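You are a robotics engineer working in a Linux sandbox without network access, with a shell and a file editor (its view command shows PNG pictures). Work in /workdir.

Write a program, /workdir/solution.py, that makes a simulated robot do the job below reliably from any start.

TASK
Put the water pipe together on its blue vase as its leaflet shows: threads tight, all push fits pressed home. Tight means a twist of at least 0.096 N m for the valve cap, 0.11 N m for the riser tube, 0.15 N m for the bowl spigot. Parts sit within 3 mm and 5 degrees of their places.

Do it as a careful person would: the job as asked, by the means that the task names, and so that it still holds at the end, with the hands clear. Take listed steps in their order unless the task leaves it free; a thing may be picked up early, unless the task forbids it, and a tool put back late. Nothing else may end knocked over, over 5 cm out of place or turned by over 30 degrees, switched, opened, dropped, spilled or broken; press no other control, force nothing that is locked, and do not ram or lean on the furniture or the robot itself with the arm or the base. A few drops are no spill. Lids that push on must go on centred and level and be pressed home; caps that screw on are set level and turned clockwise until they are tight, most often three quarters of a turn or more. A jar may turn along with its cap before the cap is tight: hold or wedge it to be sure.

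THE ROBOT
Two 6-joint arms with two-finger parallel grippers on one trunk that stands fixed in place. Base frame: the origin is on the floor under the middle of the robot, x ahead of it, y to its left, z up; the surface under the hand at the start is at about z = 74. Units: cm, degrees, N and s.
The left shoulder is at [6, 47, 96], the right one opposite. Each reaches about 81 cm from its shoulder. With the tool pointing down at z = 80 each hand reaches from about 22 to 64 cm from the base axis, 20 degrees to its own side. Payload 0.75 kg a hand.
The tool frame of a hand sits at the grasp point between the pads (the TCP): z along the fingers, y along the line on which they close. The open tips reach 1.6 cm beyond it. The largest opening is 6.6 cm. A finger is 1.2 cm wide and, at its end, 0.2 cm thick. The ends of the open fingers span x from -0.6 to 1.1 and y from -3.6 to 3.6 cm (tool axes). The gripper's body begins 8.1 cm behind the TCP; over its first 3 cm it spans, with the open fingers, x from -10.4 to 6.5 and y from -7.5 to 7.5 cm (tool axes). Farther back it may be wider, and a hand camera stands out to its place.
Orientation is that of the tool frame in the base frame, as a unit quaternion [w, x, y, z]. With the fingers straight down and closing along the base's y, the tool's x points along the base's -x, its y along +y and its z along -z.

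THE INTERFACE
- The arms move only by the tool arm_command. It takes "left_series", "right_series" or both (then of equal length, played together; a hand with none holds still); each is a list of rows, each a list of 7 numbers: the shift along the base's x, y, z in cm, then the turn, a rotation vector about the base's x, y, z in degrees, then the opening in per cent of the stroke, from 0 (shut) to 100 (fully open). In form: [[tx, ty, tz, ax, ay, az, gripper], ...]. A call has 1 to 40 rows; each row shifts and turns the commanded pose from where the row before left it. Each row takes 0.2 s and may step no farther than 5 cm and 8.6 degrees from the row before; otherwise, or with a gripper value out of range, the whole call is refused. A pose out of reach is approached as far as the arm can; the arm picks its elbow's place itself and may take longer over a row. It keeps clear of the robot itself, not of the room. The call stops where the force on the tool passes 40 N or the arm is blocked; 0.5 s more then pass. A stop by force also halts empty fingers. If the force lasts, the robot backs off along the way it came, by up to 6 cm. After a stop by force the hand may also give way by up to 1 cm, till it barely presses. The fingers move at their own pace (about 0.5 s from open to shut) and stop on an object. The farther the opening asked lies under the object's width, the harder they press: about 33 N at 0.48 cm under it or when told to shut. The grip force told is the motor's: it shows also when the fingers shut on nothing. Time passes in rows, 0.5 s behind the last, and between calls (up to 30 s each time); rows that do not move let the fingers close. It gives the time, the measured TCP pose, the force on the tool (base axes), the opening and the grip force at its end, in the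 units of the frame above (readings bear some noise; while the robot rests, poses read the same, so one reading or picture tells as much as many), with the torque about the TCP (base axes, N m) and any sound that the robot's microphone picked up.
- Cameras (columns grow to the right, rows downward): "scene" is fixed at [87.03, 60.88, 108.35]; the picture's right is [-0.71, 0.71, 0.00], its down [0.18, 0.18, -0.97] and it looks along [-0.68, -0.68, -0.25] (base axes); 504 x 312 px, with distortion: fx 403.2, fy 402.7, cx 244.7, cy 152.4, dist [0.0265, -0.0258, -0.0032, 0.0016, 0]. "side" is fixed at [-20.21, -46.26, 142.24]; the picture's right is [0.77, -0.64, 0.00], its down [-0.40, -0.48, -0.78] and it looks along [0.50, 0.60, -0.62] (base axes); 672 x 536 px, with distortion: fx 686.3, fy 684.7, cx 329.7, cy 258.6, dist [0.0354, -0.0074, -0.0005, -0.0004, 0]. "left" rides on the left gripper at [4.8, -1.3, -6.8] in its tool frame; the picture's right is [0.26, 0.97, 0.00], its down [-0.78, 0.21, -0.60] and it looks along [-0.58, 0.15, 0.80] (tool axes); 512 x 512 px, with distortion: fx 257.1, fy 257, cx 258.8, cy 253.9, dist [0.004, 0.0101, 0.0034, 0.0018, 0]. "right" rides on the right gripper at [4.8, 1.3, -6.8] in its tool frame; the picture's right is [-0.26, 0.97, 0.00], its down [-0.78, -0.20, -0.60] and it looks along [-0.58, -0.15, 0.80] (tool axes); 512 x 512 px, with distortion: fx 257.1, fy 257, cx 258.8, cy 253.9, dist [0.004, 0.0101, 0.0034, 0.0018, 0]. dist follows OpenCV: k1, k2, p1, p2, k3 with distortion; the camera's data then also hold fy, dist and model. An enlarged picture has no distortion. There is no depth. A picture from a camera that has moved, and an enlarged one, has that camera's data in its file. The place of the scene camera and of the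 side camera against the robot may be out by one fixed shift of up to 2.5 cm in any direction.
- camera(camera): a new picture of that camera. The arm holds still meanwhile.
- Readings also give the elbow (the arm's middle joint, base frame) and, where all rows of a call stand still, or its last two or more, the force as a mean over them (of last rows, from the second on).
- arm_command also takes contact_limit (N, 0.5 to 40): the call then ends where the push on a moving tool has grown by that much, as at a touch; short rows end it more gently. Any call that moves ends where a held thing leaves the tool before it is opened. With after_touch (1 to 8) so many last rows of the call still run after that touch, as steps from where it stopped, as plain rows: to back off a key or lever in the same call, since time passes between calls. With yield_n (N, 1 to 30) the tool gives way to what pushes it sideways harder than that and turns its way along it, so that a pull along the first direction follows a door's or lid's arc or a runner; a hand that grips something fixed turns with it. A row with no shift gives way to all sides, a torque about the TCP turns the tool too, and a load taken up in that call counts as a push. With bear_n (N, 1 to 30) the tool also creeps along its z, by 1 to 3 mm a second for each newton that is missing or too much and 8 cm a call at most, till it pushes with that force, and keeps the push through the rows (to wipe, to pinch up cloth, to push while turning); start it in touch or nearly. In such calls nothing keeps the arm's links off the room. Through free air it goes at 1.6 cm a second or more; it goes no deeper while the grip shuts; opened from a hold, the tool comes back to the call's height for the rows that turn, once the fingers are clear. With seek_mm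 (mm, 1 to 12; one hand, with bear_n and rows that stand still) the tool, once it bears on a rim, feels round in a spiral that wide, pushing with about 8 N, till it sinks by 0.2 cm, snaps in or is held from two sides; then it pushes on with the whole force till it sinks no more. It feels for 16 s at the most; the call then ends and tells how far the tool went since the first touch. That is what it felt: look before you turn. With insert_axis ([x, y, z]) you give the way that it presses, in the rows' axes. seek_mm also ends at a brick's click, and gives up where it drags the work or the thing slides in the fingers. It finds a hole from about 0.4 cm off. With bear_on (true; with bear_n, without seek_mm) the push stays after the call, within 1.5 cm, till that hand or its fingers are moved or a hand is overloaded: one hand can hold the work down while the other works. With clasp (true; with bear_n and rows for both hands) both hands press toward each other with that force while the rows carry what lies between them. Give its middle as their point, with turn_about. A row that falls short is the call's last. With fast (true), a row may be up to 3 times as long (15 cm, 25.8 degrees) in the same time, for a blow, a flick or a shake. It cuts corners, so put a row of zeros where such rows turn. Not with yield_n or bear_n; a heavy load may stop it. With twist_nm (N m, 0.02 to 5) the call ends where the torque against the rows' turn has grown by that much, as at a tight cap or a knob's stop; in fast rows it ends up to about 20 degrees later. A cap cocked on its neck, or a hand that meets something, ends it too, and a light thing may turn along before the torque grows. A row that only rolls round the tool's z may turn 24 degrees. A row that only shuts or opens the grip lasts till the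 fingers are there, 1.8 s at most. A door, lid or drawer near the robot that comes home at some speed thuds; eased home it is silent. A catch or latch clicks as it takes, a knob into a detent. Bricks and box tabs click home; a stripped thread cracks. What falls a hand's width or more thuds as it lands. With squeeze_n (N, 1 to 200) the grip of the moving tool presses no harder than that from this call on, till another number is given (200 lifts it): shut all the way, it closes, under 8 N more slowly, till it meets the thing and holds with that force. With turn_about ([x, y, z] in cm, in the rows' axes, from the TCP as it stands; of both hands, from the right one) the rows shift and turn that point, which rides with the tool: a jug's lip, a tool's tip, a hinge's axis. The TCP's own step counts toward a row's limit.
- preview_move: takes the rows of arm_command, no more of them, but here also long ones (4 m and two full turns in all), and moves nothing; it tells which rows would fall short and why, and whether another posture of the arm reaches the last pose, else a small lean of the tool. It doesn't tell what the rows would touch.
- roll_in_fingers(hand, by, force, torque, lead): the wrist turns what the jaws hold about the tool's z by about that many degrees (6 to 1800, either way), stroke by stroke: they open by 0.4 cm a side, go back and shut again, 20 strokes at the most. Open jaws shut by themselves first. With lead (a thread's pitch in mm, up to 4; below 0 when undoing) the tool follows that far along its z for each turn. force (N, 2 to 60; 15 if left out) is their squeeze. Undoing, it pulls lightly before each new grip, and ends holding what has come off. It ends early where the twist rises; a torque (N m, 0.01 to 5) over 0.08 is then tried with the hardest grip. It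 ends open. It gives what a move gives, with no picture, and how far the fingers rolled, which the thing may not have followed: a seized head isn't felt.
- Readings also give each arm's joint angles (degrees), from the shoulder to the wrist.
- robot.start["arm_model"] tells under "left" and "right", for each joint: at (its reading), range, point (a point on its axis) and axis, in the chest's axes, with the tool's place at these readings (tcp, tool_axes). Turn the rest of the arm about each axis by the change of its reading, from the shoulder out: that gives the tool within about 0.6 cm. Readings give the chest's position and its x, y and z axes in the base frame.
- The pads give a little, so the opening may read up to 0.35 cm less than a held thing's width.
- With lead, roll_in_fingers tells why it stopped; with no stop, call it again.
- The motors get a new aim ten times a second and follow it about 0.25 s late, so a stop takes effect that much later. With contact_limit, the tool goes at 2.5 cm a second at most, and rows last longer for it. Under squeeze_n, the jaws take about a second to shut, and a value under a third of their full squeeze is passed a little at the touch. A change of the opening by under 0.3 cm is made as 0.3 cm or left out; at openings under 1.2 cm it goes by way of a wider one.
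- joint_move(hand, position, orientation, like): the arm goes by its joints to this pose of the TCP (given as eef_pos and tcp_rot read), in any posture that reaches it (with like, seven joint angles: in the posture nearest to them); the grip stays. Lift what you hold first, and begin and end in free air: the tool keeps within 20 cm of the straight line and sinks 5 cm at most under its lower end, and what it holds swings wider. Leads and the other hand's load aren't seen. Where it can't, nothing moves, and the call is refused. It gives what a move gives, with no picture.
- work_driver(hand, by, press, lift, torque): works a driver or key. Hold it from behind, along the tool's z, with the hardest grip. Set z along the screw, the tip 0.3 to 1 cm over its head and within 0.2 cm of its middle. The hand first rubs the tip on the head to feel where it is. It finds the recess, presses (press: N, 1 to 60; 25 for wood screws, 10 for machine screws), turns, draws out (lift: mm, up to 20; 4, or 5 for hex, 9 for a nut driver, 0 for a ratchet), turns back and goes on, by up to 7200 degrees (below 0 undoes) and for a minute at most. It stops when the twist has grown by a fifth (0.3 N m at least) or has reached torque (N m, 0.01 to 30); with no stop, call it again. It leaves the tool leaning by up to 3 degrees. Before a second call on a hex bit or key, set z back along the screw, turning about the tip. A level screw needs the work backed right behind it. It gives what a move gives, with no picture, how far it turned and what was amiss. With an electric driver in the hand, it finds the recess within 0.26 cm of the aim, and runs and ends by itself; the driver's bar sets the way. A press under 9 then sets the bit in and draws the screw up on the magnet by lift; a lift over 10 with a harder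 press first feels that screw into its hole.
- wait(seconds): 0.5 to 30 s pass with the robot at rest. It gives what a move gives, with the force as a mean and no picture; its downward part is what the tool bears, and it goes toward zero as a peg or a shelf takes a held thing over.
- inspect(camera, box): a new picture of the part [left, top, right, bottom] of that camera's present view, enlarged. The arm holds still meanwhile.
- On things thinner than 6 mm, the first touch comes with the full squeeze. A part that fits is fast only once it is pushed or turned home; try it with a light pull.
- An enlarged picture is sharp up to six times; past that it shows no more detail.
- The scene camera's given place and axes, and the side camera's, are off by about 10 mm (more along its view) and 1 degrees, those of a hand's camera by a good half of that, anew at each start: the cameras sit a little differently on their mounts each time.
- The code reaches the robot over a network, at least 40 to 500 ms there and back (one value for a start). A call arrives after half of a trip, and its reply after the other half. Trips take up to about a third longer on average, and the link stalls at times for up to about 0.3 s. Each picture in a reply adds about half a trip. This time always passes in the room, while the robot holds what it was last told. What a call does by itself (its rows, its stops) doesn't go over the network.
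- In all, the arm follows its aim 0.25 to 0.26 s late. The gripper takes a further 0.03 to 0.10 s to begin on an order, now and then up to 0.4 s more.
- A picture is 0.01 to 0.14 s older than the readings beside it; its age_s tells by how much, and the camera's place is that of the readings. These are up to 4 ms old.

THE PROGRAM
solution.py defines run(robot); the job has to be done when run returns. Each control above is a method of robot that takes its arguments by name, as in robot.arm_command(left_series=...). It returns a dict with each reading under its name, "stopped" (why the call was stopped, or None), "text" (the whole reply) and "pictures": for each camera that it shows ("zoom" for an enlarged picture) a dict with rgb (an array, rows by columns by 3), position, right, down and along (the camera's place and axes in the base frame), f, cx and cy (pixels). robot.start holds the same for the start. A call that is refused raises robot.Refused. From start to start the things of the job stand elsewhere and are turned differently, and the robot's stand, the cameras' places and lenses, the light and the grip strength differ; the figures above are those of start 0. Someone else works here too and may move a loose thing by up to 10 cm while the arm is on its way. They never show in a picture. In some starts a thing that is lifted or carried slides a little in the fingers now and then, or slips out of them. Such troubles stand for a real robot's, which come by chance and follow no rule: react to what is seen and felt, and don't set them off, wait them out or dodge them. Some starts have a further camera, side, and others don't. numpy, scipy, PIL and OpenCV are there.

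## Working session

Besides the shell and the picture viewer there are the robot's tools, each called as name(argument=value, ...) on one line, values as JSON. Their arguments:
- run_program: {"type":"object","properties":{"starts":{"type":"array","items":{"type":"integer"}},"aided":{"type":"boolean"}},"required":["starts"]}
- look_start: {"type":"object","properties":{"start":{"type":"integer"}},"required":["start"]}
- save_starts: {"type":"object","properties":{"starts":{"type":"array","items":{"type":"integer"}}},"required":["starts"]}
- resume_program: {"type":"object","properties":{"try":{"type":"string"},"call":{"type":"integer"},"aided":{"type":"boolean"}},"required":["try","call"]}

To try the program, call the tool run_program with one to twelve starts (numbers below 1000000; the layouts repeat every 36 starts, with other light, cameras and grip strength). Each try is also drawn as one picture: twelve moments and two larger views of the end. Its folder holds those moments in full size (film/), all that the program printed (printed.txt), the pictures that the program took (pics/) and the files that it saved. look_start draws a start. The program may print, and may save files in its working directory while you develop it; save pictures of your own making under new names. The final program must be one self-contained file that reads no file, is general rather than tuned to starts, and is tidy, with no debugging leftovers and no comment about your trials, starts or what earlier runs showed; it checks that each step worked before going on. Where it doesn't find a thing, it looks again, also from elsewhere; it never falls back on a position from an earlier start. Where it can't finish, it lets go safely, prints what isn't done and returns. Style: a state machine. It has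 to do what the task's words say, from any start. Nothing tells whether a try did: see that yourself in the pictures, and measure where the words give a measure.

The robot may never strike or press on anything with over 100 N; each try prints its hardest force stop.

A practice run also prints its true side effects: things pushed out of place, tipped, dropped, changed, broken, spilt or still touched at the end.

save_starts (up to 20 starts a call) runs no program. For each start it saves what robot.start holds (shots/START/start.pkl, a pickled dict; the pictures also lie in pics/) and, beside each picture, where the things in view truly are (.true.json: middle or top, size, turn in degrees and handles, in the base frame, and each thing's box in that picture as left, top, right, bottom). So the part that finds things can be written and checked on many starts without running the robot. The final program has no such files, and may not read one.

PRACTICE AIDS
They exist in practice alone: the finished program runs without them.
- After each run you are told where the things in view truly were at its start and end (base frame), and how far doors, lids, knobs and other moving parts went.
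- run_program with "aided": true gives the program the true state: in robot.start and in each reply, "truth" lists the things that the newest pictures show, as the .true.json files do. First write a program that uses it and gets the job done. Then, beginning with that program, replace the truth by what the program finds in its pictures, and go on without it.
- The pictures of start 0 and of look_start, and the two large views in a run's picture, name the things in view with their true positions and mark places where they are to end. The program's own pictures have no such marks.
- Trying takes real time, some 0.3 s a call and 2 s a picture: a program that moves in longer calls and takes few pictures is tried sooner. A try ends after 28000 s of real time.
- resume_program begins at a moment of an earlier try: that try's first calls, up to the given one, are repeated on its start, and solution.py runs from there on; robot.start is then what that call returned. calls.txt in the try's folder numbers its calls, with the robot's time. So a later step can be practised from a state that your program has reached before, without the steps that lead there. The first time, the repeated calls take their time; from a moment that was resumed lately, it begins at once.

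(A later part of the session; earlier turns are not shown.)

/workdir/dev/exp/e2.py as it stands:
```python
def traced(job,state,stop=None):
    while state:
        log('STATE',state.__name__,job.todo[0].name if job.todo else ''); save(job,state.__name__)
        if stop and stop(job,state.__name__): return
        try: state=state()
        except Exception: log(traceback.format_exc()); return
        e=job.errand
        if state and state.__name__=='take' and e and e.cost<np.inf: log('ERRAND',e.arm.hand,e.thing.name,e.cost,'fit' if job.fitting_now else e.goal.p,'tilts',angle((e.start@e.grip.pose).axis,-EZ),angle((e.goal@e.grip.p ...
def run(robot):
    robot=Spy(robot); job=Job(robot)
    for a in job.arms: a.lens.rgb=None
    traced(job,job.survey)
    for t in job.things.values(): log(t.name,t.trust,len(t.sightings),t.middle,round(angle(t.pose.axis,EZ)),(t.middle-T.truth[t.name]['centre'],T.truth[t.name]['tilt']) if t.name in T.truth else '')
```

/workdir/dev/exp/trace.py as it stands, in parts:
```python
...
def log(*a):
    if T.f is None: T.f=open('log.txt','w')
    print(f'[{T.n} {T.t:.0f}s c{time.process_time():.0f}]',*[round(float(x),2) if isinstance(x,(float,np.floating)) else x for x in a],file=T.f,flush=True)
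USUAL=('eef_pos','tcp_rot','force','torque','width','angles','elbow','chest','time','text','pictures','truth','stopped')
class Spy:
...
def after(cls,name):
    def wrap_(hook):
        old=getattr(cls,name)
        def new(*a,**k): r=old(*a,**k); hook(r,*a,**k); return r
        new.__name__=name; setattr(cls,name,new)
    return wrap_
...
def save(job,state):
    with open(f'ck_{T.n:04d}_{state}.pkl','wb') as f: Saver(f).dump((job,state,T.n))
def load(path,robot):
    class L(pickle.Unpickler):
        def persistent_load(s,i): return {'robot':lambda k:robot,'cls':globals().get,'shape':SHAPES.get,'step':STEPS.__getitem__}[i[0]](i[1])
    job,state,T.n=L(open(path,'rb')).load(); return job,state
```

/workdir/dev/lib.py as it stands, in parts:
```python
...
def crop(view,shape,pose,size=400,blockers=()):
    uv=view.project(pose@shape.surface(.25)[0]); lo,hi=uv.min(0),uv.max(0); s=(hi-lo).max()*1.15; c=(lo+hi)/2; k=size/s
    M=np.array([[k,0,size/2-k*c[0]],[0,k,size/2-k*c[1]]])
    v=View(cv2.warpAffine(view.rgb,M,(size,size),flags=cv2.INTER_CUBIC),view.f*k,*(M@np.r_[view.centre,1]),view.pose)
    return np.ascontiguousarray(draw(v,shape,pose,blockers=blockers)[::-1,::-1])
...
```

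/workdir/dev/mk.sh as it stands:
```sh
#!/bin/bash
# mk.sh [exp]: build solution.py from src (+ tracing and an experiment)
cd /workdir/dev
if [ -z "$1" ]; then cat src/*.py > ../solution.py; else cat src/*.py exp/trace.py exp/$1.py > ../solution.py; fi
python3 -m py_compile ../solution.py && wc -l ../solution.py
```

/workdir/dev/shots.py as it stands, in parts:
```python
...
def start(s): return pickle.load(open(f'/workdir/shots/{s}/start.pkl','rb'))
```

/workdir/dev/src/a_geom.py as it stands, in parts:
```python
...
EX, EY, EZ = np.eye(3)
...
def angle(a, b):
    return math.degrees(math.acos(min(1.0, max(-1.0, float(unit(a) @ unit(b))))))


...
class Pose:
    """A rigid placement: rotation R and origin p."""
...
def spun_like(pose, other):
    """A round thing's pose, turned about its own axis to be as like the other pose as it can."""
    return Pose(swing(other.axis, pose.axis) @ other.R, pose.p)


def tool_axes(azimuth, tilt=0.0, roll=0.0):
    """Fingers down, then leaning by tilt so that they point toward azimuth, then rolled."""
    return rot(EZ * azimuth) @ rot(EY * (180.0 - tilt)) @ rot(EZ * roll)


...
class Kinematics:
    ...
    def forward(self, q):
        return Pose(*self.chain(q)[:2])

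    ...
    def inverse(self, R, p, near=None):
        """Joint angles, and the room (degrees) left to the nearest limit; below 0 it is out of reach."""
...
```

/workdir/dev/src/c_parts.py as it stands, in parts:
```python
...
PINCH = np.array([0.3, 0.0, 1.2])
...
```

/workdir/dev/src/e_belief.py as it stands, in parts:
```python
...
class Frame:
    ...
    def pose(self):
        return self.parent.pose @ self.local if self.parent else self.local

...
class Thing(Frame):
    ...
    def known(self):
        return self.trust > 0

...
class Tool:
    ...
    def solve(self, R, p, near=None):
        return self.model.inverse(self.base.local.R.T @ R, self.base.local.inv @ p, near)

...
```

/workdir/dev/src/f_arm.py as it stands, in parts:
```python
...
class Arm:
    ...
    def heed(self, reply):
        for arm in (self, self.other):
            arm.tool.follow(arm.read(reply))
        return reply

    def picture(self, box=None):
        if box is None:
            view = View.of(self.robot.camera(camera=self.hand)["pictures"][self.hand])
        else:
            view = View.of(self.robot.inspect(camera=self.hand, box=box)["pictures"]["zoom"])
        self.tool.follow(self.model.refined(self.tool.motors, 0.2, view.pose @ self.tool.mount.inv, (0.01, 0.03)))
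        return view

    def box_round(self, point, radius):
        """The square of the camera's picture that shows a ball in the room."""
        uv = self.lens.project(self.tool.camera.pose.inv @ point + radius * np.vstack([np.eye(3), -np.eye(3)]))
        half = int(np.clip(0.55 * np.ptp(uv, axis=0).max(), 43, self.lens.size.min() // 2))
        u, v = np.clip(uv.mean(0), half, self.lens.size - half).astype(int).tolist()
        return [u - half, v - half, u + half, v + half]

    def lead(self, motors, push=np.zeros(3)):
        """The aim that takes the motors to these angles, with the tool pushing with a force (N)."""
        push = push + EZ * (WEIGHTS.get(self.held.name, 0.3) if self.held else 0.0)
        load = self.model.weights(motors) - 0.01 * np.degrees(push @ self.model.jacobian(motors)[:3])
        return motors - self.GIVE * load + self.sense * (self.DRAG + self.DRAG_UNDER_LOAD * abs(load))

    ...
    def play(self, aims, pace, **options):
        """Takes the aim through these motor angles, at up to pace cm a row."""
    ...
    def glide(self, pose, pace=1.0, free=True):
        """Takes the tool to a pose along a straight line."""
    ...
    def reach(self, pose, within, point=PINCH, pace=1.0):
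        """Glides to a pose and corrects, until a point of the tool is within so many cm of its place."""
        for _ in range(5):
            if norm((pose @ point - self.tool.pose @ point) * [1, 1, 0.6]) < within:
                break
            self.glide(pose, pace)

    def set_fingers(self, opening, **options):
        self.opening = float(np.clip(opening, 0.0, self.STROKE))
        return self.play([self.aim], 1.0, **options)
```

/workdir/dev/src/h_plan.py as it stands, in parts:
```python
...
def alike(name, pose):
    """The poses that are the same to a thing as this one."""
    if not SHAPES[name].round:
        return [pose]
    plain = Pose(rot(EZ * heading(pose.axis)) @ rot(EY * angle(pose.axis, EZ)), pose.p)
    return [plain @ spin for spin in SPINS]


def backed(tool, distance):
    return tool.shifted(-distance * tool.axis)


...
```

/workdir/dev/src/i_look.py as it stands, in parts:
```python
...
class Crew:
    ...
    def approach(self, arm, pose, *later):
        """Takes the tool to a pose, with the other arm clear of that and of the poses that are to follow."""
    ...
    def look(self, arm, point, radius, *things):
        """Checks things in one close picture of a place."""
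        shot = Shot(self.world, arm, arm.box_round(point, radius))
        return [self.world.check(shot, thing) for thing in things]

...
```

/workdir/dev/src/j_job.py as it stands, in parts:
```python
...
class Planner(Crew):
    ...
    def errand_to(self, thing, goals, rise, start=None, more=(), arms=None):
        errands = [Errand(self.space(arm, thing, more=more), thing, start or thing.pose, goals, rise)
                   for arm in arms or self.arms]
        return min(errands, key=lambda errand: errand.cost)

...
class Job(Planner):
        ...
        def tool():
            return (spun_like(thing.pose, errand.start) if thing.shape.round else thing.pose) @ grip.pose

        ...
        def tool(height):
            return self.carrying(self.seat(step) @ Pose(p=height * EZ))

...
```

run_program(starts=[6,4], aided=true)

```text
start 6: the program ran to its end; ended at 199 s after 156 calls; force stops 0; side effects: wp vase seal is still touched; picture: runs/016_start6/film.png
truly, at the start (base frame, cm): water pipe vase middle [40.8, -13.7, 79.2], turned -88.0 degrees; valve ball middle [38.5, 5.5, 76.8], turned -90.0 degrees; brass collar middle [57.4, -13.8, 75.3], turned 17.0 degrees; green stem bead middle [35.8, -40.1, 75.5], turned -179.0 degrees; coal dish middle [53.2, -31.2, 74.8], turned 87.0 degrees; coal lid middle [39.1, -26.6, 75.6], turned -111.0 degrees; large white seal middle [48.1, -2.7, 75.2], turned 95.0 degrees; water pipe hub middle [50.0, 9.4, 76.6], turned 72.0 degrees; valve cap middle [55.7, -4.0, 75.0], turned -15.0 degrees; small black seal middle [53.1, 19.0, 74.9], turned -11.0 degrees; hose spigot middle [24.7, -38.2, 74.9], turned -95.0 degrees; riser tube middle [22.6, -17.3, 75.0], turned 115.0 degrees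; bowl spigot middle [27.5, 15.9, 75.4], turned -9.0 degrees; orange bowl seal middle [42.4, -35.4, 75.0], turned -72.0 degrees; clay pipe head middle [26.9, -29.3, 76.6], turned -14.0 degrees; oak cap rail middle [40.5, 24.9, 75.3], turned 0.0 degrees
truly, at the end (base frame, cm): water pipe vase middle [40.8, -13.7, 79.2], turned -88.0 degrees; valve ball middle [38.5, 5.5, 76.8], turned -90.0 degrees; brass collar middle [57.4, -13.8, 75.3], turned 17.0 degrees; green stem bead middle [35.8, -40.1, 75.5], turned -179.0 degrees; coal dish middle [53.2, -31.2, 74.8], turned 87.0 degrees; coal lid middle [39.1, -26.6, 75.6], turned -111.0 degrees; large white seal middle [48.2, -2.6, 75.3], turned 92.0 degrees; water pipe hub middle [50.0, 9.4, 76.6], turned 72.0 degrees; valve cap middle [55.7, -4.0, 75.0], turned -15.0 degrees; small black seal middle [53.1, 19.0, 74.9], turned -11.0 degrees; hose spigot middle [24.7, -38.2, 74.9], turned -95.0 degrees; riser tube middle [22.6, -17.3, 75.0], turned 115.0 degrees; bowl spigot middle [27.5, 15.9, 75.4], turned -9.0 degrees; orange bowl seal middle [42.4, -35.4, 75.0], turned -72.0 degrees; clay pipe head middle [26.9, -29.3, 76.6], turned -14.0 degrees; oak cap rail middle [40.5, 24.9, 75.3], turned 0.0 degrees

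start 4: the program ran to its end; ended at 107 s after 90 calls; force stops 0; side effects: none; picture: runs/016_start4/film.png
truly, at the start (base frame, cm): water pipe vase middle [50.0, -3.3, 79.2], turned 92.0 degrees; valve ball middle [43.5, 15.5, 76.8], turned -90.0 degrees; brass collar middle [35.3, -2.1, 75.3], turned 170.0 degrees; green stem bead middle [27.8, -14.2, 75.5], turned 63.0 degrees; coal dish middle [53.2, -18.2, 74.8], turned -79.0 degrees; coal lid middle [39.5, -18.2, 75.6], turned 166.0 degrees; large white seal middle [32.1, 8.3, 75.2], turned -100.0 degrees; water pipe hub middle [39.3, 23.6, 76.6], turned -172.0 degrees; valve cap middle [28.3, 20.2, 75.0], turned 156.0 degrees; small black seal middle [35.9, -9.5, 74.9], turned -125.0 degrees; hose spigot middle [50.7, 9.1, 74.9], turned 18.0 degrees; riser tube middle [59.3, 5.6, 75.0], turned 142.0 degrees; bowl spigot middle [61.8, -5.3, 75.4], turned 65.0 degrees; orange bowl seal middle [45.7, -29.5, 75.0], turned -173.0 degrees; clay pipe head middle [37.2, -28.3, 76.6], turned 158.0 degrees; oak cap rail middle [45.5, 34.9, 75.3], turned 0.0 degrees
truly, at the end (base frame, cm): water pipe vase middle [50.0, -3.3, 79.2], turned 92.0 degrees; valve ball middle [43.5, 15.5, 76.8], turned -90.0 degrees; brass collar middle [35.3, -2.1, 75.3], turned 170.0 degrees; green stem bead middle [27.8, -14.2, 75.5], turned 63.0 degrees; coal dish middle [53.2, -18.2, 74.8], turned -79.0 degrees; coal lid middle [39.5, -18.2, 75.6], turned 166.0 degrees; large white seal middle [32.1, 8.3, 75.2], turned -100.0 degrees; water pipe hub middle [39.3, 23.6, 76.6], turned -172.0 degrees; valve cap middle [28.3, 20.2, 75.0], turned 156.0 degrees; small black seal middle [35.9, -9.5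, 74.9], turned -125.0 degrees; hose spigot middle [50.7, 9.1, 74.9], turned 18.0 degrees; riser tube middle [59.3, 5.6, 75.0], turned 142.0 degrees; bowl spigot middle [61.8, -5.3, 75.4], turned 65.0 degrees; orange bowl seal middle [45.7, -29.5, 75.0], turned -173.0 degrees; clay pipe head middle [37.2, -28.3, 76.6], turned 158.0 degrees; oak cap rail middle [45.5, 34.9, 75.3], turned 0.0 degrees
```

```bash
cd /workdir
sed -n '/STATE choose/,$p' runs/016_start6/log.txt | cut -c1-200; grep -c FOUND runs/016_start6/log.txt; sed -n '/STATE choose/,$p' runs/016_start4/log.txt | cut -c1-200
```

```text
[147 181s c107] STATE choose white seal
[147 181s c107] ERRAND right white seal 4.62 fit tilts 15.0 15.25
[147 181s c107] STATE take white seal
[148 188s c107]    . arm_ r 9  [48.11 -2.96 82.61] F [ 0.4 -0.7  2.2] M [-0.1   0.04 -0.05] w 6.61 0.1  {"right joints allow a turn about the tool's z of": [210.0, -130.0]}
[149 188s c107]   check r white seal ok score 0.85 share 1.0 sur 1 at [48.12 -2.59 75.25] tilt 0.1 TRUE [48.1, -2.7, 75.2] 0 yaw 95.0
[150 191s c107]    . arm_ r 7  [47.77 -3.   78.96] F [-5.8 -6.8  1.9] M [-0.02 -0.1   0.09] w 6.61 0.2  {"right joints allow a turn about the tool's z of": [210.0, -130.0]}
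[151 192s c107]    . arm_ r 2  [47.74 -2.85 79.03] F [-6.7 -7.4  1.4] M [-0.01 -0.08  0.02] w 6.61 0.1  {"right joints allow a turn about the tool's z of": [210.0, -130.0]}
[152 193s c107]    . arm_ r 2  [47.89 -2.68 79.28] F [-7.8 -7.7  1.1] M [ 0.02 -0.1   0.09] w 6.61 0.1  {"right joints allow a turn about the tool's z of": [210.0, -130.0]}
[153 193s c107]   check r white seal ok score 0.85 share 1.0 sur 0 at [48.08 -2.58 75.25] tilt 0.2 TRUE [48.1, -2.7, 75.2] 0 yaw 95.0
[154 195s c107]    . arm_ r 4  [47.83 -2.3  77.16] F [-6.2 -6.7  2.5] M [-0.1  -0.03  0.1 ] w 6.61 0.1  {"right joints allow a turn about the tool's z of": [210.0, -130.0]}
[155 197s c107]    . arm_ r 2  [47.86 -2.26 77.27] F [-5.8 -7.8  1.7] M [ 0.11 -0.02 -0.02] w 6.61 0.1  {"right joints allow a turn about the tool's z of": [210.0, -130.0]}
[156 198s c107]    . arm_ r 1  [47.87 -2.1  77.37] F [-6.4 -7.9  1.3] M [ 0.03 -0.08 -0.07] w 2.66 31.2  {"right joints allow a turn about the tool's z of": [210.0, -130.0]}
[156 198s c107] Traceback (most recent call last):
  File "solution.py", line 1947, in traced
    try: state=state()
               ~~~~~^^
  File "solution.py", line 1819, in take
    raise Trouble(f"the fingers closed to {arm.width} on the {thing.name}")
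<run_path>.Trouble: the fingers closed to 2.66 on the white seal

[156 198s c107] vase 0.63 2 [ 40.81 -13.52  79.24] 0 (array([0.01, 0.18, 0.04]), 0)
[156 198s c107] white seal 2.62 5 [48.08 -2.58 75.25] 0 (array([-0.12,  0.02, -0.05]), 0)
[156 198s c107] hub 0.48 2 [50.11  9.62 76.55] 89 (array([ 0.11,  0.22, -0.05]), 90)
[156 198s c107] ball 1.72 4 [38.46  5.68 76.84] 1 (array([-0.04,  0.18,  0.04]), 0)
[156 198s c107] black seal 1.51 3 [53.23 19.27 74.9 ] 0 (array([0.13, 0.27, 0.  ]), 0)
[156 198s c107] valve cap 1.09 3 [55.7  -3.77 75.02] 0 (array([0.  , 0.23, 0.02]), 0)
[156 198s c107] hose spigot 0.38 2 [ 24.58 -38.03  74.85] 90 (array([-0.12,  0.17, -0.05]), 90)
[156 198s c107] riser 0.56 2 [ 22.58 -17.07  74.98] 99 (array([-0.02,  0.23, -0.02]), 99)
[156 198s c107] collar 1.03 2 [ 57.38 -13.61  75.26] 0 (array([-0.02,  0.19, -0.04]), 0)
[156 198s c107] bead 0.45 1 [ 35.82 -39.87  75.57] 0 (array([0.02, 0.23, 0.07]), 0)
[156 198s c107] dish 1.09 2 [ 53.1  -31.09  74.8 ] 0 (array([-0.1 ,  0.11,  0.  ]), 0)
[156 198s c107] bowl spigot 1.19 3 [27.5  16.15 75.38] 0 (array([ 0.  ,  0.25, -0.02]), 0)
[156 198s c107] orange seal 0.82 2 [ 42.32 -35.21  74.97] 0 (array([-0.08,  0.19, -0.03]), 0)
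[156 198s c107] head 0.97 2 [ 26.89 -29.15  76.61] 0 (array([-0.01,  0.15,  0.01]), 0)
[156 198s c107] lid 1.26 3 [ 39.1  -26.42  75.64] 0 (array([0.  , 0.18, 0.04]), 0)
[156 198s c107] rack 1.31 4 [38.44  5.64 78.35] 0 
[156 198s c107] block 0.49 3 [51.59 24.87 75.73] 1 
[156 198s c107] leaflet 0.48 0 [71.6  -4.   87.25] 0 
17
[90 104s c42] STATE choose white seal
[90 104s c42] Traceback (most recent call last):
  File "solution.py", line 1947, in traced
    try: state=state()
               ~~~~~^^
  File "solution.py", line 1773, in choose
    self.site = self.best_site()
                ~~~~~~~~~~~~~~^^
  File "solution.py", line 1680, in best_site
    cost += np.maximum(room - self.distances([self.things[name]] * self.things[name].known), 0)
                                             ~~~~~~~~~~~~~~~~~~~~^~~~~~~~~~~~~~~~~~~~~~~~~
TypeError: can't multiply sequence by non-int of type 'numpy.bool'

[90 104s c42] vase 0.34 1 [50.5  -4.85 79.25] 0 (array([ 0.5 , -1.55,  0.05]), 0)
[90 104s c42] white seal 0.55 1 [32.56  7.47 75.27] 0 (array([ 0.46, -0.83,  0.07]), 0)
[90 104s c42] hub 0.5 2 [39.92 22.68 76.58] 90 (array([ 0.62, -0.92, -0.02]), 90)
[90 104s c42] ball 1.1 2 [44.14 14.43 76.75] 2 (array([ 0.64, -1.07, -0.05]), 0)
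[90 104s c42] black seal 1.51 3 [ 36.16 -10.52  74.9 ] 0 (array([ 0.26, -1.02, -0.  ]), 0)
[90 104s c42] valve cap 0.44 1 [28.98 19.46 75.02] 0 (array([ 0.68, -0.74,  0.02]), 0)
[90 104s c42] hose spigot 0.3 1 [51.45  7.58 75.13] 90 (array([ 0.75, -1.52,  0.23]), 90)
[90 104s c42] riser 0.67 2 [60.18  3.88 74.7 ] 99 (array([ 0.88, -1.72, -0.3 ]), 99)
[90 104s c42] collar 1.03 2 [35.65 -3.02 75.32] 0 (array([ 0.35, -0.92,  0.02]), 0)
[90 104s c42] bead 0.4 1 [ 27.98 -14.88  75.53] 0 (array([ 0.18, -0.68,  0.03]), 0)
[90 104s c42] dish 1.15 2 [ 53.14 -19.81  74.81] 0 (array([-0.06, -1.61,  0.01]), 0)
[90 104s c42] bowl spigot 0.42 1 [62.18 -7.24 75.4 ] 0 (array([ 0.38, -1.94, -0.  ]), 0)
[90 104s c42] orange seal 0.52 1 [ 45.29 -30.91  74.99] 0 (array([-0.41, -1.41, -0.01]), 0)
[90 104s c42] head 0.5 1 [ 36.79 -29.43  76.58] 0 (array([-0.41, -1.13, -0.02]), 0)
[90 104s c42] lid 1.18 3 [ 39.45 -19.45  75.61] 0 (array([-0.05, -1.25,  0.01]), 0)
[90 104s c42] rack 0.9 2 [44.13 14.43 78.37] 0 
[90 104s c42] block 0.44 1 [30.4   0.23 75.02] 0 
[90 104s c42] leaflet 0.33 0 [75.6   2.   87.25] 0 
```

```bash
cd /workdir; ls runs/016_start6 | grep -v fit_ ; ls runs/016_start6/film; python3 -c "
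from PIL import Image
im=Image.open('runs/016_start6/film.png'); print(im.size); w,h=im.size; im.crop((0,int(h*.5),w,h)).save('pics/m.png')"
```

```text
calls.txt
ck_0000_survey.pkl
ck_0147_choose.pkl
ck_0147_take.pkl
film
film.png
log.txt
pics
printed.txt
solution.py
00_0s.png
01_17s.png
02_28s.png
03_46s.png
04_63s.png
05_76s.png
06_95s.png
07_108s.png
08_129s.png
09_157s.png
10_177s.png
11_199s.png
(1280, 1000)
```

View /workdir/pics/m.png

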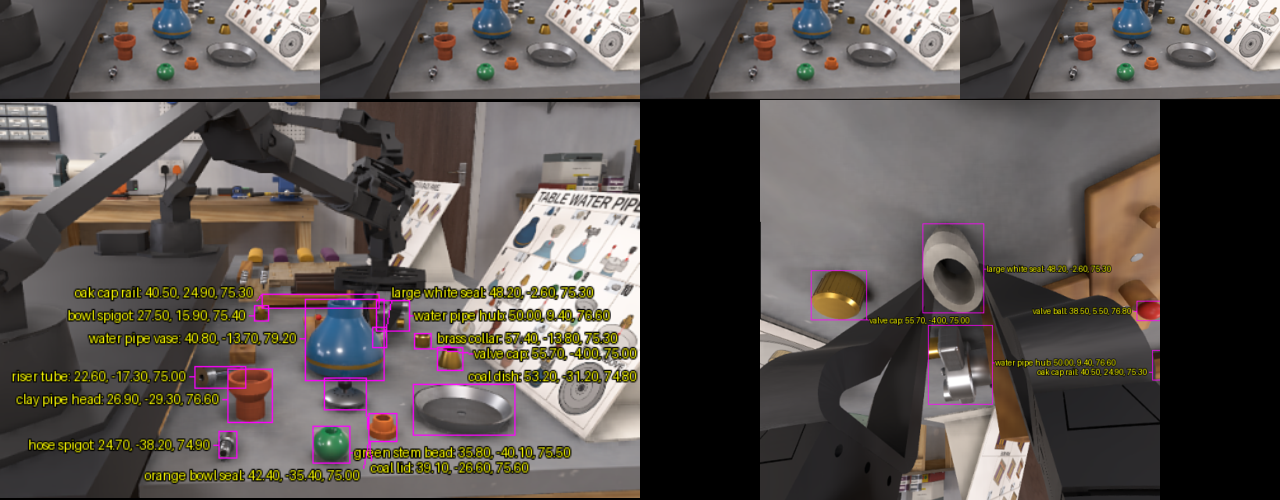

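```bash
cd /workdir/dev
sed -i 's/        return self.trust > 0$/        return bool(self.trust > 0)/' src/e_belief.py
sed -i "s/'truth','stopped')/'truth','stopped','joints allow')/" exp/trace.py
cat >> exp/trace.py <<'E'
@after(Arm,'glide')
def _(r,arm,pose,*a,**k): log('      miss mm',10*(arm.tool.pose@PINCH-pose@PINCH),'dq',arm.tool.q-arm.tool.solve(pose.R,pose.p,arm.tool.q)[0],'sense',arm.sense.round(1))
def traced(job,state,stop=None):
    while state:
        log('STATE',state.__name__,job.todo[0].name if job.todo else ''); save(job,state.__name__)
        if stop and stop(job,state.__name__): return
        try: state=state()
        except Exception: log(traceback.format_exc()); return
        e=job.errand
        if state and state.__name__=='take' and e and e.cost<np.inf: log('ERRAND',e.arm.hand,e.thing.name,e.cost,'fit' if job.fitting_now else e.goal.p,'tilts',angle((e.start@e.grip.pose).axis,-EZ),angle((e.goal@e.grip.pose).axis,-EZ))
E
cat > exp/e3.py <<'E'
def run(robot):
    robot=Spy(robot); job,state=load('/workdir/runs/016_start6/ck_0147_choose.pkl',robot)
    for name in ('white seal','orange seal','black seal'):
        th=job.things[name]; e=job.errand_to(th,alike(name,th.pose),4); arm=e.arm; tool=lambda: spun_like(th.pose,e.start)@e.grip.pose
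        log('GRIP',name)
        arm.opening=e.grip.opening; job.approach(arm,backed(tool(),5),tool())
        for b in (2,0): job.look(arm,th.middle,3,th); arm.reach(backed(tool(),b),.05)
        for n in (1,2,4,8,15,33):
            arm.set_fingers(0,squeeze_n=n); arm.heed(robot.wait(seconds=1))
            if n in(2,8,33): arm.picture(arm.box_round(th.middle,3))
        arm.set_fingers(e.grip.opening); arm.glide(backed(arm.tool.pose,5))
E
./mk.sh e3
```

```text
1963 ../solution.py
```

resume_program(try="016_start6", call=147, aided=true)

```text
start 6: the program ran to its end; ended at 312 s after 86 calls; force stops 0; side effects: none; picture: runs/017_start6/film.png
truly, at the start (base frame, cm): water pipe vase middle [40.8, -13.7, 79.2], turned -88.0 degrees; valve ball middle [38.5, 5.5, 76.8], turned -90.0 degrees; brass collar middle [57.4, -13.8, 75.3], turned 17.0 degrees; green stem bead middle [35.8, -40.1, 75.5], turned -179.0 degrees; coal dish middle [53.2, -31.2, 74.8], turned 87.0 degrees; coal lid middle [39.1, -26.6, 75.6], turned -111.0 degrees; large white seal middle [48.1, -2.7, 75.2], turned 95.0 degrees; water pipe hub middle [50.0, 9.4, 76.6], turned 72.0 degrees; valve cap middle [55.7, -4.0, 75.0], turned -15.0 degrees; small black seal middle [53.1, 19.0, 74.9], turned -11.0 degrees; hose spigot middle [24.7, -38.2, 74.9], turned -95.0 degrees; riser tube middle [22.6, -17.3, 75.0], turned 115.0 degrees; bowl spigot middle [27.5, 15.9, 75.4], turned -9.0 degrees; orange bowl seal middle [42.4, -35.4, 75.0], turned -72.0 degrees; clay pipe head middle [26.9, -29.3, 76.6], turned -14.0 degrees; oak cap rail middle [40.5, 24.9, 75.3], turned 0.0 degrees
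truly, at the end (base frame, cm): water pipe vase middle [40.8, -13.7, 79.2], turned -88.0 degrees; valve ball middle [38.5, 5.5, 76.8], turned -90.0 degrees; brass collar middle [57.4, -13.8, 75.3], turned 17.0 degrees; green stem bead middle [35.8, -40.1, 75.5], turned -179.0 degrees; coal dish middle [53.2, -31.2, 74.8], turned 87.0 degrees; coal lid middle [39.1, -26.6, 75.6], turned -111.0 degrees; large white seal middle [48.2, -2.4, 75.2], turned 90.0 degrees; water pipe hub middle [50.0, 9.4, 76.6], turned 72.0 degrees; valve cap middle [55.7, -4.0, 75.0], turned -15.0 degrees; small black seal middle [53.3, 19.1, 74.9], turned -18.0 degrees; hose spigot middle [24.7, -38.2, 74.9], turned -95.0 degrees; riser tube middle [22.6, -17.3, 75.0], turned 115.0 degrees; bowl spigot middle [27.5, 15.9, 75.4], turned -9.0 degrees; orange bowl seal middle [42.6, -35.2, 75.0], turned -71.0 degrees; clay pipe head middle [26.9, -29.3, 76.6], turned -14.0 degrees; oak cap rail middle [40.5, 24.9, 75.3], turned 0.0 degrees
```

```bash
cd /workdir; grep -v "squeeze_n" runs/017_start6/log.txt | sed -e 's/ M \[[^]]*\]//' -e 's/^\[[0-9]* \([0-9]*s\) c[0-9]*\]/\1/' | grep -v "\. arm_" | cut -c1-150; head -3 runs/017_start6/calls.txt
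```

```text
0s GRIP white seal
188s   check r white seal False score 0.85 share 1.0 sur -1 at [48.15 -2.52 75.25] tilt 0.1 TRUE [48.1, -2.7, 75.2] 0 yaw 95.0
190s       miss mm [-1.44 -1.38 -1.41] dq [-0.09 -0.25  0.79  0.36 -0.35 -0.58] sense [ 1.  1. -1.  1. -1. -1.]
191s       miss mm [ 0.05 -1.45 -1.44] dq [-0.08  0.25 -0.29 -0.12  0.47  0.45] sense [ 1.  1. -1. -1.  1.  1.]
193s       miss mm [-0.65 -1.1  -1.66] dq [-0.06  0.24 -0.21  0.06  0.45 -0.07] sense [ 1.  -1.   1.   0.9 -1.  -1. ]
194s       miss mm [ 0.19 -0.34 -0.18] dq [-0.06  0.    0.04  0.08 -0.02 -0.07] sense [ 1.  -1.   1.  -0.1 -1.   0.1]
194s   check r white seal ok score 0.85 share 1.0 sur 1 at [48.14 -2.58 75.25] tilt 0.1 TRUE [48.1, -2.7, 75.2] 0 yaw 95.0
197s       miss mm [1.53 0.39 2.08] dq [-0.06 -0.41  0.49  0.03 -0.72 -0.02] sense [ 1.   1.  -1.   0.9 -1.   1. ]
198s       miss mm [-0.04 -0.01 -0.25] dq [-0.03  0.37 -0.74  0.04  0.77  0.19] sense [ 1.   1.  -1.   0.4  1.   1. ]
201s    . wait r 0 {'seconds': 1} [48.   -2.11 77.28] F [-3.4 -4.2  1.2] w 4.84 0.7  
205s    . wait r 0 {'seconds': 1} [47.96 -1.99 77.28] F [-0.2  0.4  2.3] w 4.36 2.2  
208s    . wait r 0 {'seconds': 1} [47.98 -1.96 77.29] F [1.5 0.8 2.3] w 3.91 4.2  
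211s    . wait r 0 {'seconds': 1} [47.97 -1.96 77.3 ] F [-0.8 -1.6  0.9] w 3.76 5.9  
214s    . wait r 0 {'seconds': 1} [47.92 -2.   77.3 ] F [-1.5 -2.8  2.6] w 3.11 13.7  
217s    . wait r 0 {'seconds': 1} [47.86 -1.87 77.3 ] F [1.  1.2 3.7] w 2.68 30.5  
222s       miss mm [-4.02  0.12 -1.73] dq [ 0.35 -0.48  1.25 -0.19 -0.71 -0.04] sense [-1. -1.  1. -1.  1. -1.]
222s GRIP orange seal
226s   check r orange seal ok score 0.77 share 1.0 sur 0 at [ 42.31 -35.22  74.98] tilt 0.1 TRUE [42.4, -35.4, 75.0] 0 yaw -72.0
228s       miss mm [ 1.79 -0.05  1.2 ] dq [-0.06 -0.06 -0.24 -0.1   0.08  0.8 ] sense [-0.3  1.   1.   1.  -1.   1. ]
229s       miss mm [-0.81  0.82 -0.42] dq [-0.04  0.03  0.06  0.52 -0.02 -0.67] sense [ 0.6  1.   1.   1.  -1.  -1. ]
231s       miss mm [-0.65 -0.   -0.55] dq [ 0.18  0.05  0.07 -0.39 -0.02  0.22] sense [ 1.   0.5 -0.  -1.  -0.7  1. ]
232s       miss mm [1.5  1.43 0.68] dq [ 0.17  0.03 -0.25 -0.08 -0.02 -0.17] sense [-1.  -0.3 -1.   1.  -0.4 -1. ]
233s       miss mm [-1.45 -0.66 -0.41] dq [-0.11  0.03  0.06  0.22  0.28  0.01] sense [-1.  -0.8  1.   1.   0.   1. ]
233s   check r orange seal ok score 0.76 share 1.0 sur 0 at [ 42.29 -35.21  74.98] tilt 0.1 TRUE [42.4, -35.4, 75.0] 0 yaw -72.0
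236s       miss mm [ 1.41 -1.3   1.02] dq [-0.19 -0.16  0.02 -0.18 -0.13  0.33] sense [ 1.  1.  1. -1. -1. -0.]
237s       miss mm [-1.22  0.68 -0.22] dq [ 0.21  0.02  0.03 -0.16  0.18  0.23] sense [ 1.   1.   0.7  1.   1.  -1. ]
238s       miss mm [-0.83  0.97 -0.38] dq [ 0.2   0.04  0.05 -0.06 -0.   -0.07] sense [-1.   0.6  0.2  1.  -1.  -1. ]
239s       miss mm [ 0.21 -0.71 -0.18] dq [-0.23  0.02  0.    0.33 -0.03 -0.36] sense [-1.   0.  -0.5  1.  -1.   0.1]
241s       miss mm [ 2.39 -0.97  0.07] dq [-0.19  0.02 -0.07 -0.18 -0.41  0.23] sense [ 1.  -0.4 -0.6 -1.  -0.5  1. ]
244s    . wait r 0 {'seconds': 1} [ 42.85 -35.16  76.71] F [-0.9 -0.5  0. ] w 2.12 1.6  
247s    . wait r 0 {'seconds': 1} [ 42.89 -35.15  76.73] F [0.  0.1 0.2] w 2.12 2.2  
251s    . wait r 0 {'seconds': 1} [ 42.94 -35.12  76.77] F [ 0.4 -1.2 -0.1] w 1.82 5.8  
254s    . wait r 0 {'seconds': 1} [ 42.95 -35.1   76.79] F [ 0.1 -0.4 -0.4] w 1.82 5.5  
257s    . wait r 0 {'seconds': 1} [ 42.96 -35.04  76.82] F [ 1.5 -0.4 -0.3] w 1.51 13.1  
260s    . wait r 0 {'seconds': 1} [ 43.04 -34.97  76.85] F [ 1.5  0.7 -0.6] w 1.26 31.2  
264s       miss mm [-0.98  1.    0.02] dq [ 0.19  0.11 -0.19  0.01  0.47  0.15] sense [ 1.  -1.  -1.   0.4  1.  -0. ]
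264s GRIP black seal
271s   check l black seal ok score 0.8 share 1.0 sur 1 at [53.18 19.22 74.92] tilt 0.0 TRUE [53.1, 19.0, 74.9] 0 yaw -11.0
273s       miss mm [-0.56 -0.17 -0.43] dq [ 0.01  0.16 -0.22  0.11  0.3   0.14] sense [-1.   1.   1.   1.  -1.   0.7]
275s       miss mm [ 0.14  2.14 -0.98] dq [-0.14 -0.03  0.27 -0.16 -0.12  0.05] sense [-1.  -1.   1.  -0.8 -1.  -1. ]
276s       miss mm [-0.24 -1.8   0.59] dq [ 0.17 -0.05 -0.03  0.02 -0.11 -0.07] sense [ 1.  -0.5 -1.   1.   0.9 -1. ]
278s       miss mm [1.14 0.39 0.7 ] dq [-0.14 -0.05 -0.04  0.13 -0.11 -0.05] sense [-1.   0.3 -0.5  0.6  1.   0.1]
279s       miss mm [-1.47 -0.52  0.18] dq [ 0.15 -0.11  0.18 -0.08  0.09  0.25] sense [ 1.   1.   0.1 -1.   1.   1. ]
279s   check l black seal ok score 0.78 share 1.0 sur 0 at [53.17 19.22 74.92] tilt 0.1 TRUE [53.1, 19.0, 74.9] 0 yaw -11.0
281s       miss mm [-1.16  2.18 -2.41] dq [-0.15  0.38 -0.26  0.04  0.6  -0.06] sense [-1.  1.  1.  1. -1. -1.]
283s       miss mm [ 0.01 -2.18  1.14] dq [ 0.15 -0.03 -0.17  0.14  0.   -0.17] sense [ 1.  -1.   1.   0.3 -1.   0. ]
284s       miss mm [2.54 0.6  0.62] dq [-0.06 -0.03 -0.06 -0.35 -0.39  0.24] sense [-1.  -0.4  1.  -1.  -1.   1. ]
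286s       miss mm [-1.56  0.28 -0.72] dq [-0.07 -0.04  0.23  0.37  0.09 -0.25] sense [ 0.1  0.1  1.   1.   1.  -1. ]
287s       miss mm [ 1.16 -1.05  2.25] dq [ 0.15 -0.05 -0.37 -0.35  0.21  0.14] sense [ 1.   0.7 -1.  -1.  -0.5  1. ]
291s    . wait r 0 {'seconds': 1} [ 43.11 -34.72  82.23] F [ 2.  -0.8 -1.4] w 3.85 0.1  
294s    . wait r 0 {'seconds': 1} [ 43.12 -34.7   82.26] F [ 1.7  0.9 -1.5] w 3.85 0.1  
297s    . wait r 0 {'seconds': 1} [ 43.13 -34.69  82.28] F [ 2.  -0.1 -1.5] w 3.85 0.1  
300s    . wait r 0 {'seconds': 1} [ 43.14 -34.69  82.31] F [ 1.4  0.5 -1.6] w 3.85 0.1  
304s    . wait r 0 {'seconds': 1} [ 43.14 -34.68  82.33] F [ 1.4  0.2 -1.3] w 3.85 0.0  
307s    . wait r 0 {'seconds': 1} [ 43.13 -34.66  82.33] F [ 0.9  1.4 -1.3] w 3.85 0.1  
312s       miss mm [-0.67 -0.26 -0.55] dq [ 0.01 -0.28  0.65  0.15 -0.6   0.01] sense [ 0.9 -1.  -1.  -1.   1.   1. ]
1 1.1 s arm_command
2 1.4 s inspect
3 2.9 s arm_command
```

```bash
cd /workdir/dev; grep "arm_ l 1 {'sq" ../runs/017_start6/log.txt | sed 's/.* w //' | tr '\n' ';'
cat > exp/e4.py <<'E'
def run(robot):
    robot=Spy(robot); job,state=load('/workdir/runs/016_start6/ck_0147_choose.pkl',robot)
    arm=job.arms[1]; P=Pose(tool_axes(45),[40,-13,95]); job.approach(arm,P,P); m=arm.tool.motors.copy(); rng=np.random.default_rng(1)
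    arm.sense[:]=0; c=arm.lead(m); arm.sense[:]=1; band=(arm.lead(m)-c)*[1,1,-1,1,1,1]; log('band',band); P0=arm.model.forward(m)
    pats={'none':[0,0],'A':[a*(-1)**i for i,a in enumerate(np.linspace(2.2,.4,10))]+[0],'B':[a*(-1)**i for i,a in enumerate(np.linspace(1.4,.4,6)) for k in (0,1)]+[0],'C':[a*(-1)**i for i,a in enumerate(np.linspace(4,.6,12))]+[0],'D':[a*(-1)**i for i,a in enumerate(np.linspace(2.,.3,10)) for k in (0,1)]+[0]}
    show=lambda *t: log('R',*t,10*(arm.model.forward(arm.tool.motors).p-P0.p),arm.tool.motors-m)
    for k,pat in pats.items():
        for t in range(4):
            away=np.array([1,1,-1,1,1,1])*(-1)**t*([1,1,1,1,1,1] if t<2 else [1,-1,1,-1,1,-1])*np.ones(6) if 0 else rng.choice([-1,1],6)*1.5
            arm.play([c+away]*3+[c]*2+[c+a*band for a in pat],4); show(k)
        arm.heed(robot.wait(seconds=10)); show(k,'wait')
        arm.play([arm.aim],4); show(k,'null')
    for i in range(1,7):
        q=arm.model.inverse(P0.R,P0.p+[0.04*i,0,0])[0]; arm.play([c+q-m+a*band for a in pats['B']],4); show('inc',.4*i)
E
./mk.sh e4
```

```text
2.21 1.4  ;1.75 10.2  ;1.89 4.6  ;1.82 5.8  ;1.48 14.4  ;1.21 32.9  ;1966 ../solution.py
```

resume_program(try="016_start6", call=147)

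```text
start 6: the program ran to its end; ended at 350 s after 37 calls; force stops 0; side effects: none; picture: runs/018_start6/film.png
truly, at the start (base frame, cm): water pipe vase middle [40.8, -13.7, 79.2], turned -88.0 degrees; valve ball middle [38.5, 5.5, 76.8], turned -90.0 degrees; brass collar middle [57.4, -13.8, 75.3], turned 17.0 degrees; green stem bead middle [35.8, -40.1, 75.5], turned -179.0 degrees; coal dish middle [53.2, -31.2, 74.8], turned 87.0 degrees; coal lid middle [39.1, -26.6, 75.6], turned -111.0 degrees; large white seal middle [48.1, -2.7, 75.2], turned 95.0 degrees; water pipe hub middle [50.0, 9.4, 76.6], turned 72.0 degrees; valve cap middle [55.7, -4.0, 75.0], turned -15.0 degrees; small black seal middle [53.1, 19.0, 74.9], turned -11.0 degrees; hose spigot middle [24.7, -38.2, 74.9], turned -95.0 degrees; riser tube middle [22.6, -17.3, 75.0], turned 115.0 degrees; bowl spigot middle [27.5, 15.9, 75.4], turned -9.0 degrees; orange bowl seal middle [42.4, -35.4, 75.0], turned -72.0 degrees; clay pipe head middle [26.9, -29.3, 76.6], turned -14.0 degrees; oak cap rail middle [40.5, 24.9, 75.3], turned 0.0 degrees
truly, at the end (base frame, cm): water pipe vase middle [40.8, -13.7, 79.2], turned -88.0 degrees; valve ball middle [38.5, 5.5, 76.8], turned -90.0 degrees; brass collar middle [57.4, -13.8, 75.3], turned 17.0 degrees; green stem bead middle [35.8, -40.1, 75.5], turned -179.0 degrees; coal dish middle [53.2, -31.2, 74.8], turned 87.0 degrees; coal lid middle [39.1, -26.6, 75.6], turned -111.0 degrees; large white seal middle [48.1, -2.7, 75.2], turned 95.0 degrees; water pipe hub middle [50.0, 9.4, 76.6], turned 72.0 degrees; valve cap middle [55.7, -4.0, 75.0], turned -15.0 degrees; small black seal middle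 [53.1, 19.0, 74.9], turned -11.0 degrees; hose spigot middle [24.7, -38.2, 74.9], turned -95.0 degrees; riser tube middle [22.6, -17.3, 75.0], turned 115.0 degrees; bowl spigot middle [27.5, 15.9, 75.4], turned -9.0 degrees; orange bowl seal middle [42.4, -35.4, 75.0], turned -72.0 degrees; clay pipe head middle [26.9, -29.3, 76.6], turned -14.0 degrees; oak cap rail middle [40.5, 24.9, 75.3], turned 0.0 degrees
```

```bash
cd /workdir; grep -E "\] (R|band)" runs/018_start6/log.txt | sed 's/^\[[^]]*\]//'
```

```text
 band [ 0.27  0.69 -0.51  0.15  0.15  0.35]
 R none [ 1.56 -4.79 -6.34] [-0.56  0.5   0.4   0.09  0.1  -0.59]
 R none [-0.49  0.64 -3.01] [ 0.14  0.48 -0.21 -0.11  0.2  -0.41]
 R none [ 2.54 -3.84 -2.09] [-0.44  0.12  0.21 -0.21 -0.    0.32]
 R none [-0.18 -5.56  4.92] [-0.55 -1.13  0.88  0.29  0.1   0.21]
 R none wait [ 0.42 -4.08  5.31] [-0.47 -1.01  0.61  0.27  0.02  0.21]
 R none null [ 0.41 -4.03  5.31] [-0.47 -1.01  0.6   0.27  0.01  0.21]
 R A [-0.95 -1.79 -0.7 ] [-0.06 -0.18  0.43 -0.01  0.03 -0.09]
 R A [ 0.41 -3.06  0.63] [-0.24 -0.2   0.2  -0.11  0.3  -0.09]
 R A [-0.12 -1.04  1.51] [-0.03 -0.3   0.2  -0.1   0.   -0.  ]
 R A [ 2.18 -2.4   2.38] [-0.34 -0.27 -0.01 -0.11  0.08 -0.31]
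 R A wait [ 2.1  -2.43  2.3 ] [-0.33 -0.27  0.   -0.11  0.08 -0.3 ]
 R A null [ 2.05 -2.41  2.3 ] [-0.33 -0.27  0.01 -0.11  0.09 -0.3 ]
 R B [ 0.32 -1.99 -1.31] [-0.11 -0.2   0.59 -0.21 -0.39 -0.01]
 R B [ 0.44 -3.07 -0.15] [-0.28 -0.3   0.51 -0.01 -0.1  -0.08]
 R B [ 0.47 -3.42  0.21] [-0.27 -0.28  0.41 -0.11  0.1  -0.21]
 R B [ 0.54 -4.14  0.75] [-0.34 -0.59  0.82 -0.11 -0.27 -0.09]
 R B wait [ 0.74 -3.52  1.37] [-0.34 -0.6   0.71 -0.03 -0.3  -0.09]
 R B null [ 0.75 -3.51  1.43] [-0.34 -0.6   0.71 -0.03 -0.3  -0.09]
 R C [ 1.3  -3.25 -0.57] [-0.33 -0.07  0.23 -0.11  0.11 -0.09]
 R C [ 1.17 -2.6  -0.1 ] [-0.3  -0.18  0.32 -0.03 -0.1  -0.22]
 R C [ 2.57 -2.3   1.48] [-0.33 -0.25  0.13 -0.2  -0.2  -0.22]
 R C [ 1.46 -3.14 -1.12] [-0.33  0.01  0.2  -0.11  0.09 -0.19]
 R C wait [ 1.87 -2.62 -0.17] [-0.34  0.01  0.02 -0.09  0.13 -0.19]
 R C null [ 1.87 -2.62 -0.17] [-0.34  0.01  0.02 -0.09  0.13 -0.19]
 R D [ 1.38 -3.58 -0.62] [-0.37 -0.18  0.42 -0.11 -0.08 -0.31]
 R D [ 0.6  -3.46  1.96] [-0.32 -0.37  0.23 -0.01  0.32 -0.41]
 R D [ 2.23 -4.53  0.55] [-0.52 -0.3   0.39 -0.1  -0.   -0.5 ]
 R D [ 1.64 -3.22 -1.74] [-0.35  0.1   0.18 -0.11  0.09 -0.31]
 R D wait [ 1.96 -2.74 -0.72] [-0.35  0.02  0.11 -0.1   0.02 -0.31]
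 R D null [ 2.   -2.65 -0.65] [-0.34  0.01  0.11 -0.11  0.   -0.3 ]
 R inc 0.4 [ 2.46 -2.47  1.1 ] [-0.37 -0.18  0.09 -0.1  -0.1  -0.28]
 R inc 0.8 [ 2.27 -3.38  0.47] [-0.43 -0.12  0.1  -0.1   0.11 -0.29]
 R inc 1.2 [ 2.79 -3.12 -0.2 ] [-0.41  0.24 -0.36 -0.19  0.52 -0.29]
 R inc 1.6 [ 3.78 -2.18  0.99] [-0.41  0.24 -0.58 -0.21  0.4  -0.32]
 R inc 2.0 [ 3.26 -2.68  0.31] [-0.44  0.32 -0.59 -0.13  0.61 -0.41]
 R inc 2.4 [ 3.42 -3.82 -1.76] [-0.52  0.33 -0.19 -0.19  0.31 -0.5 ]
```

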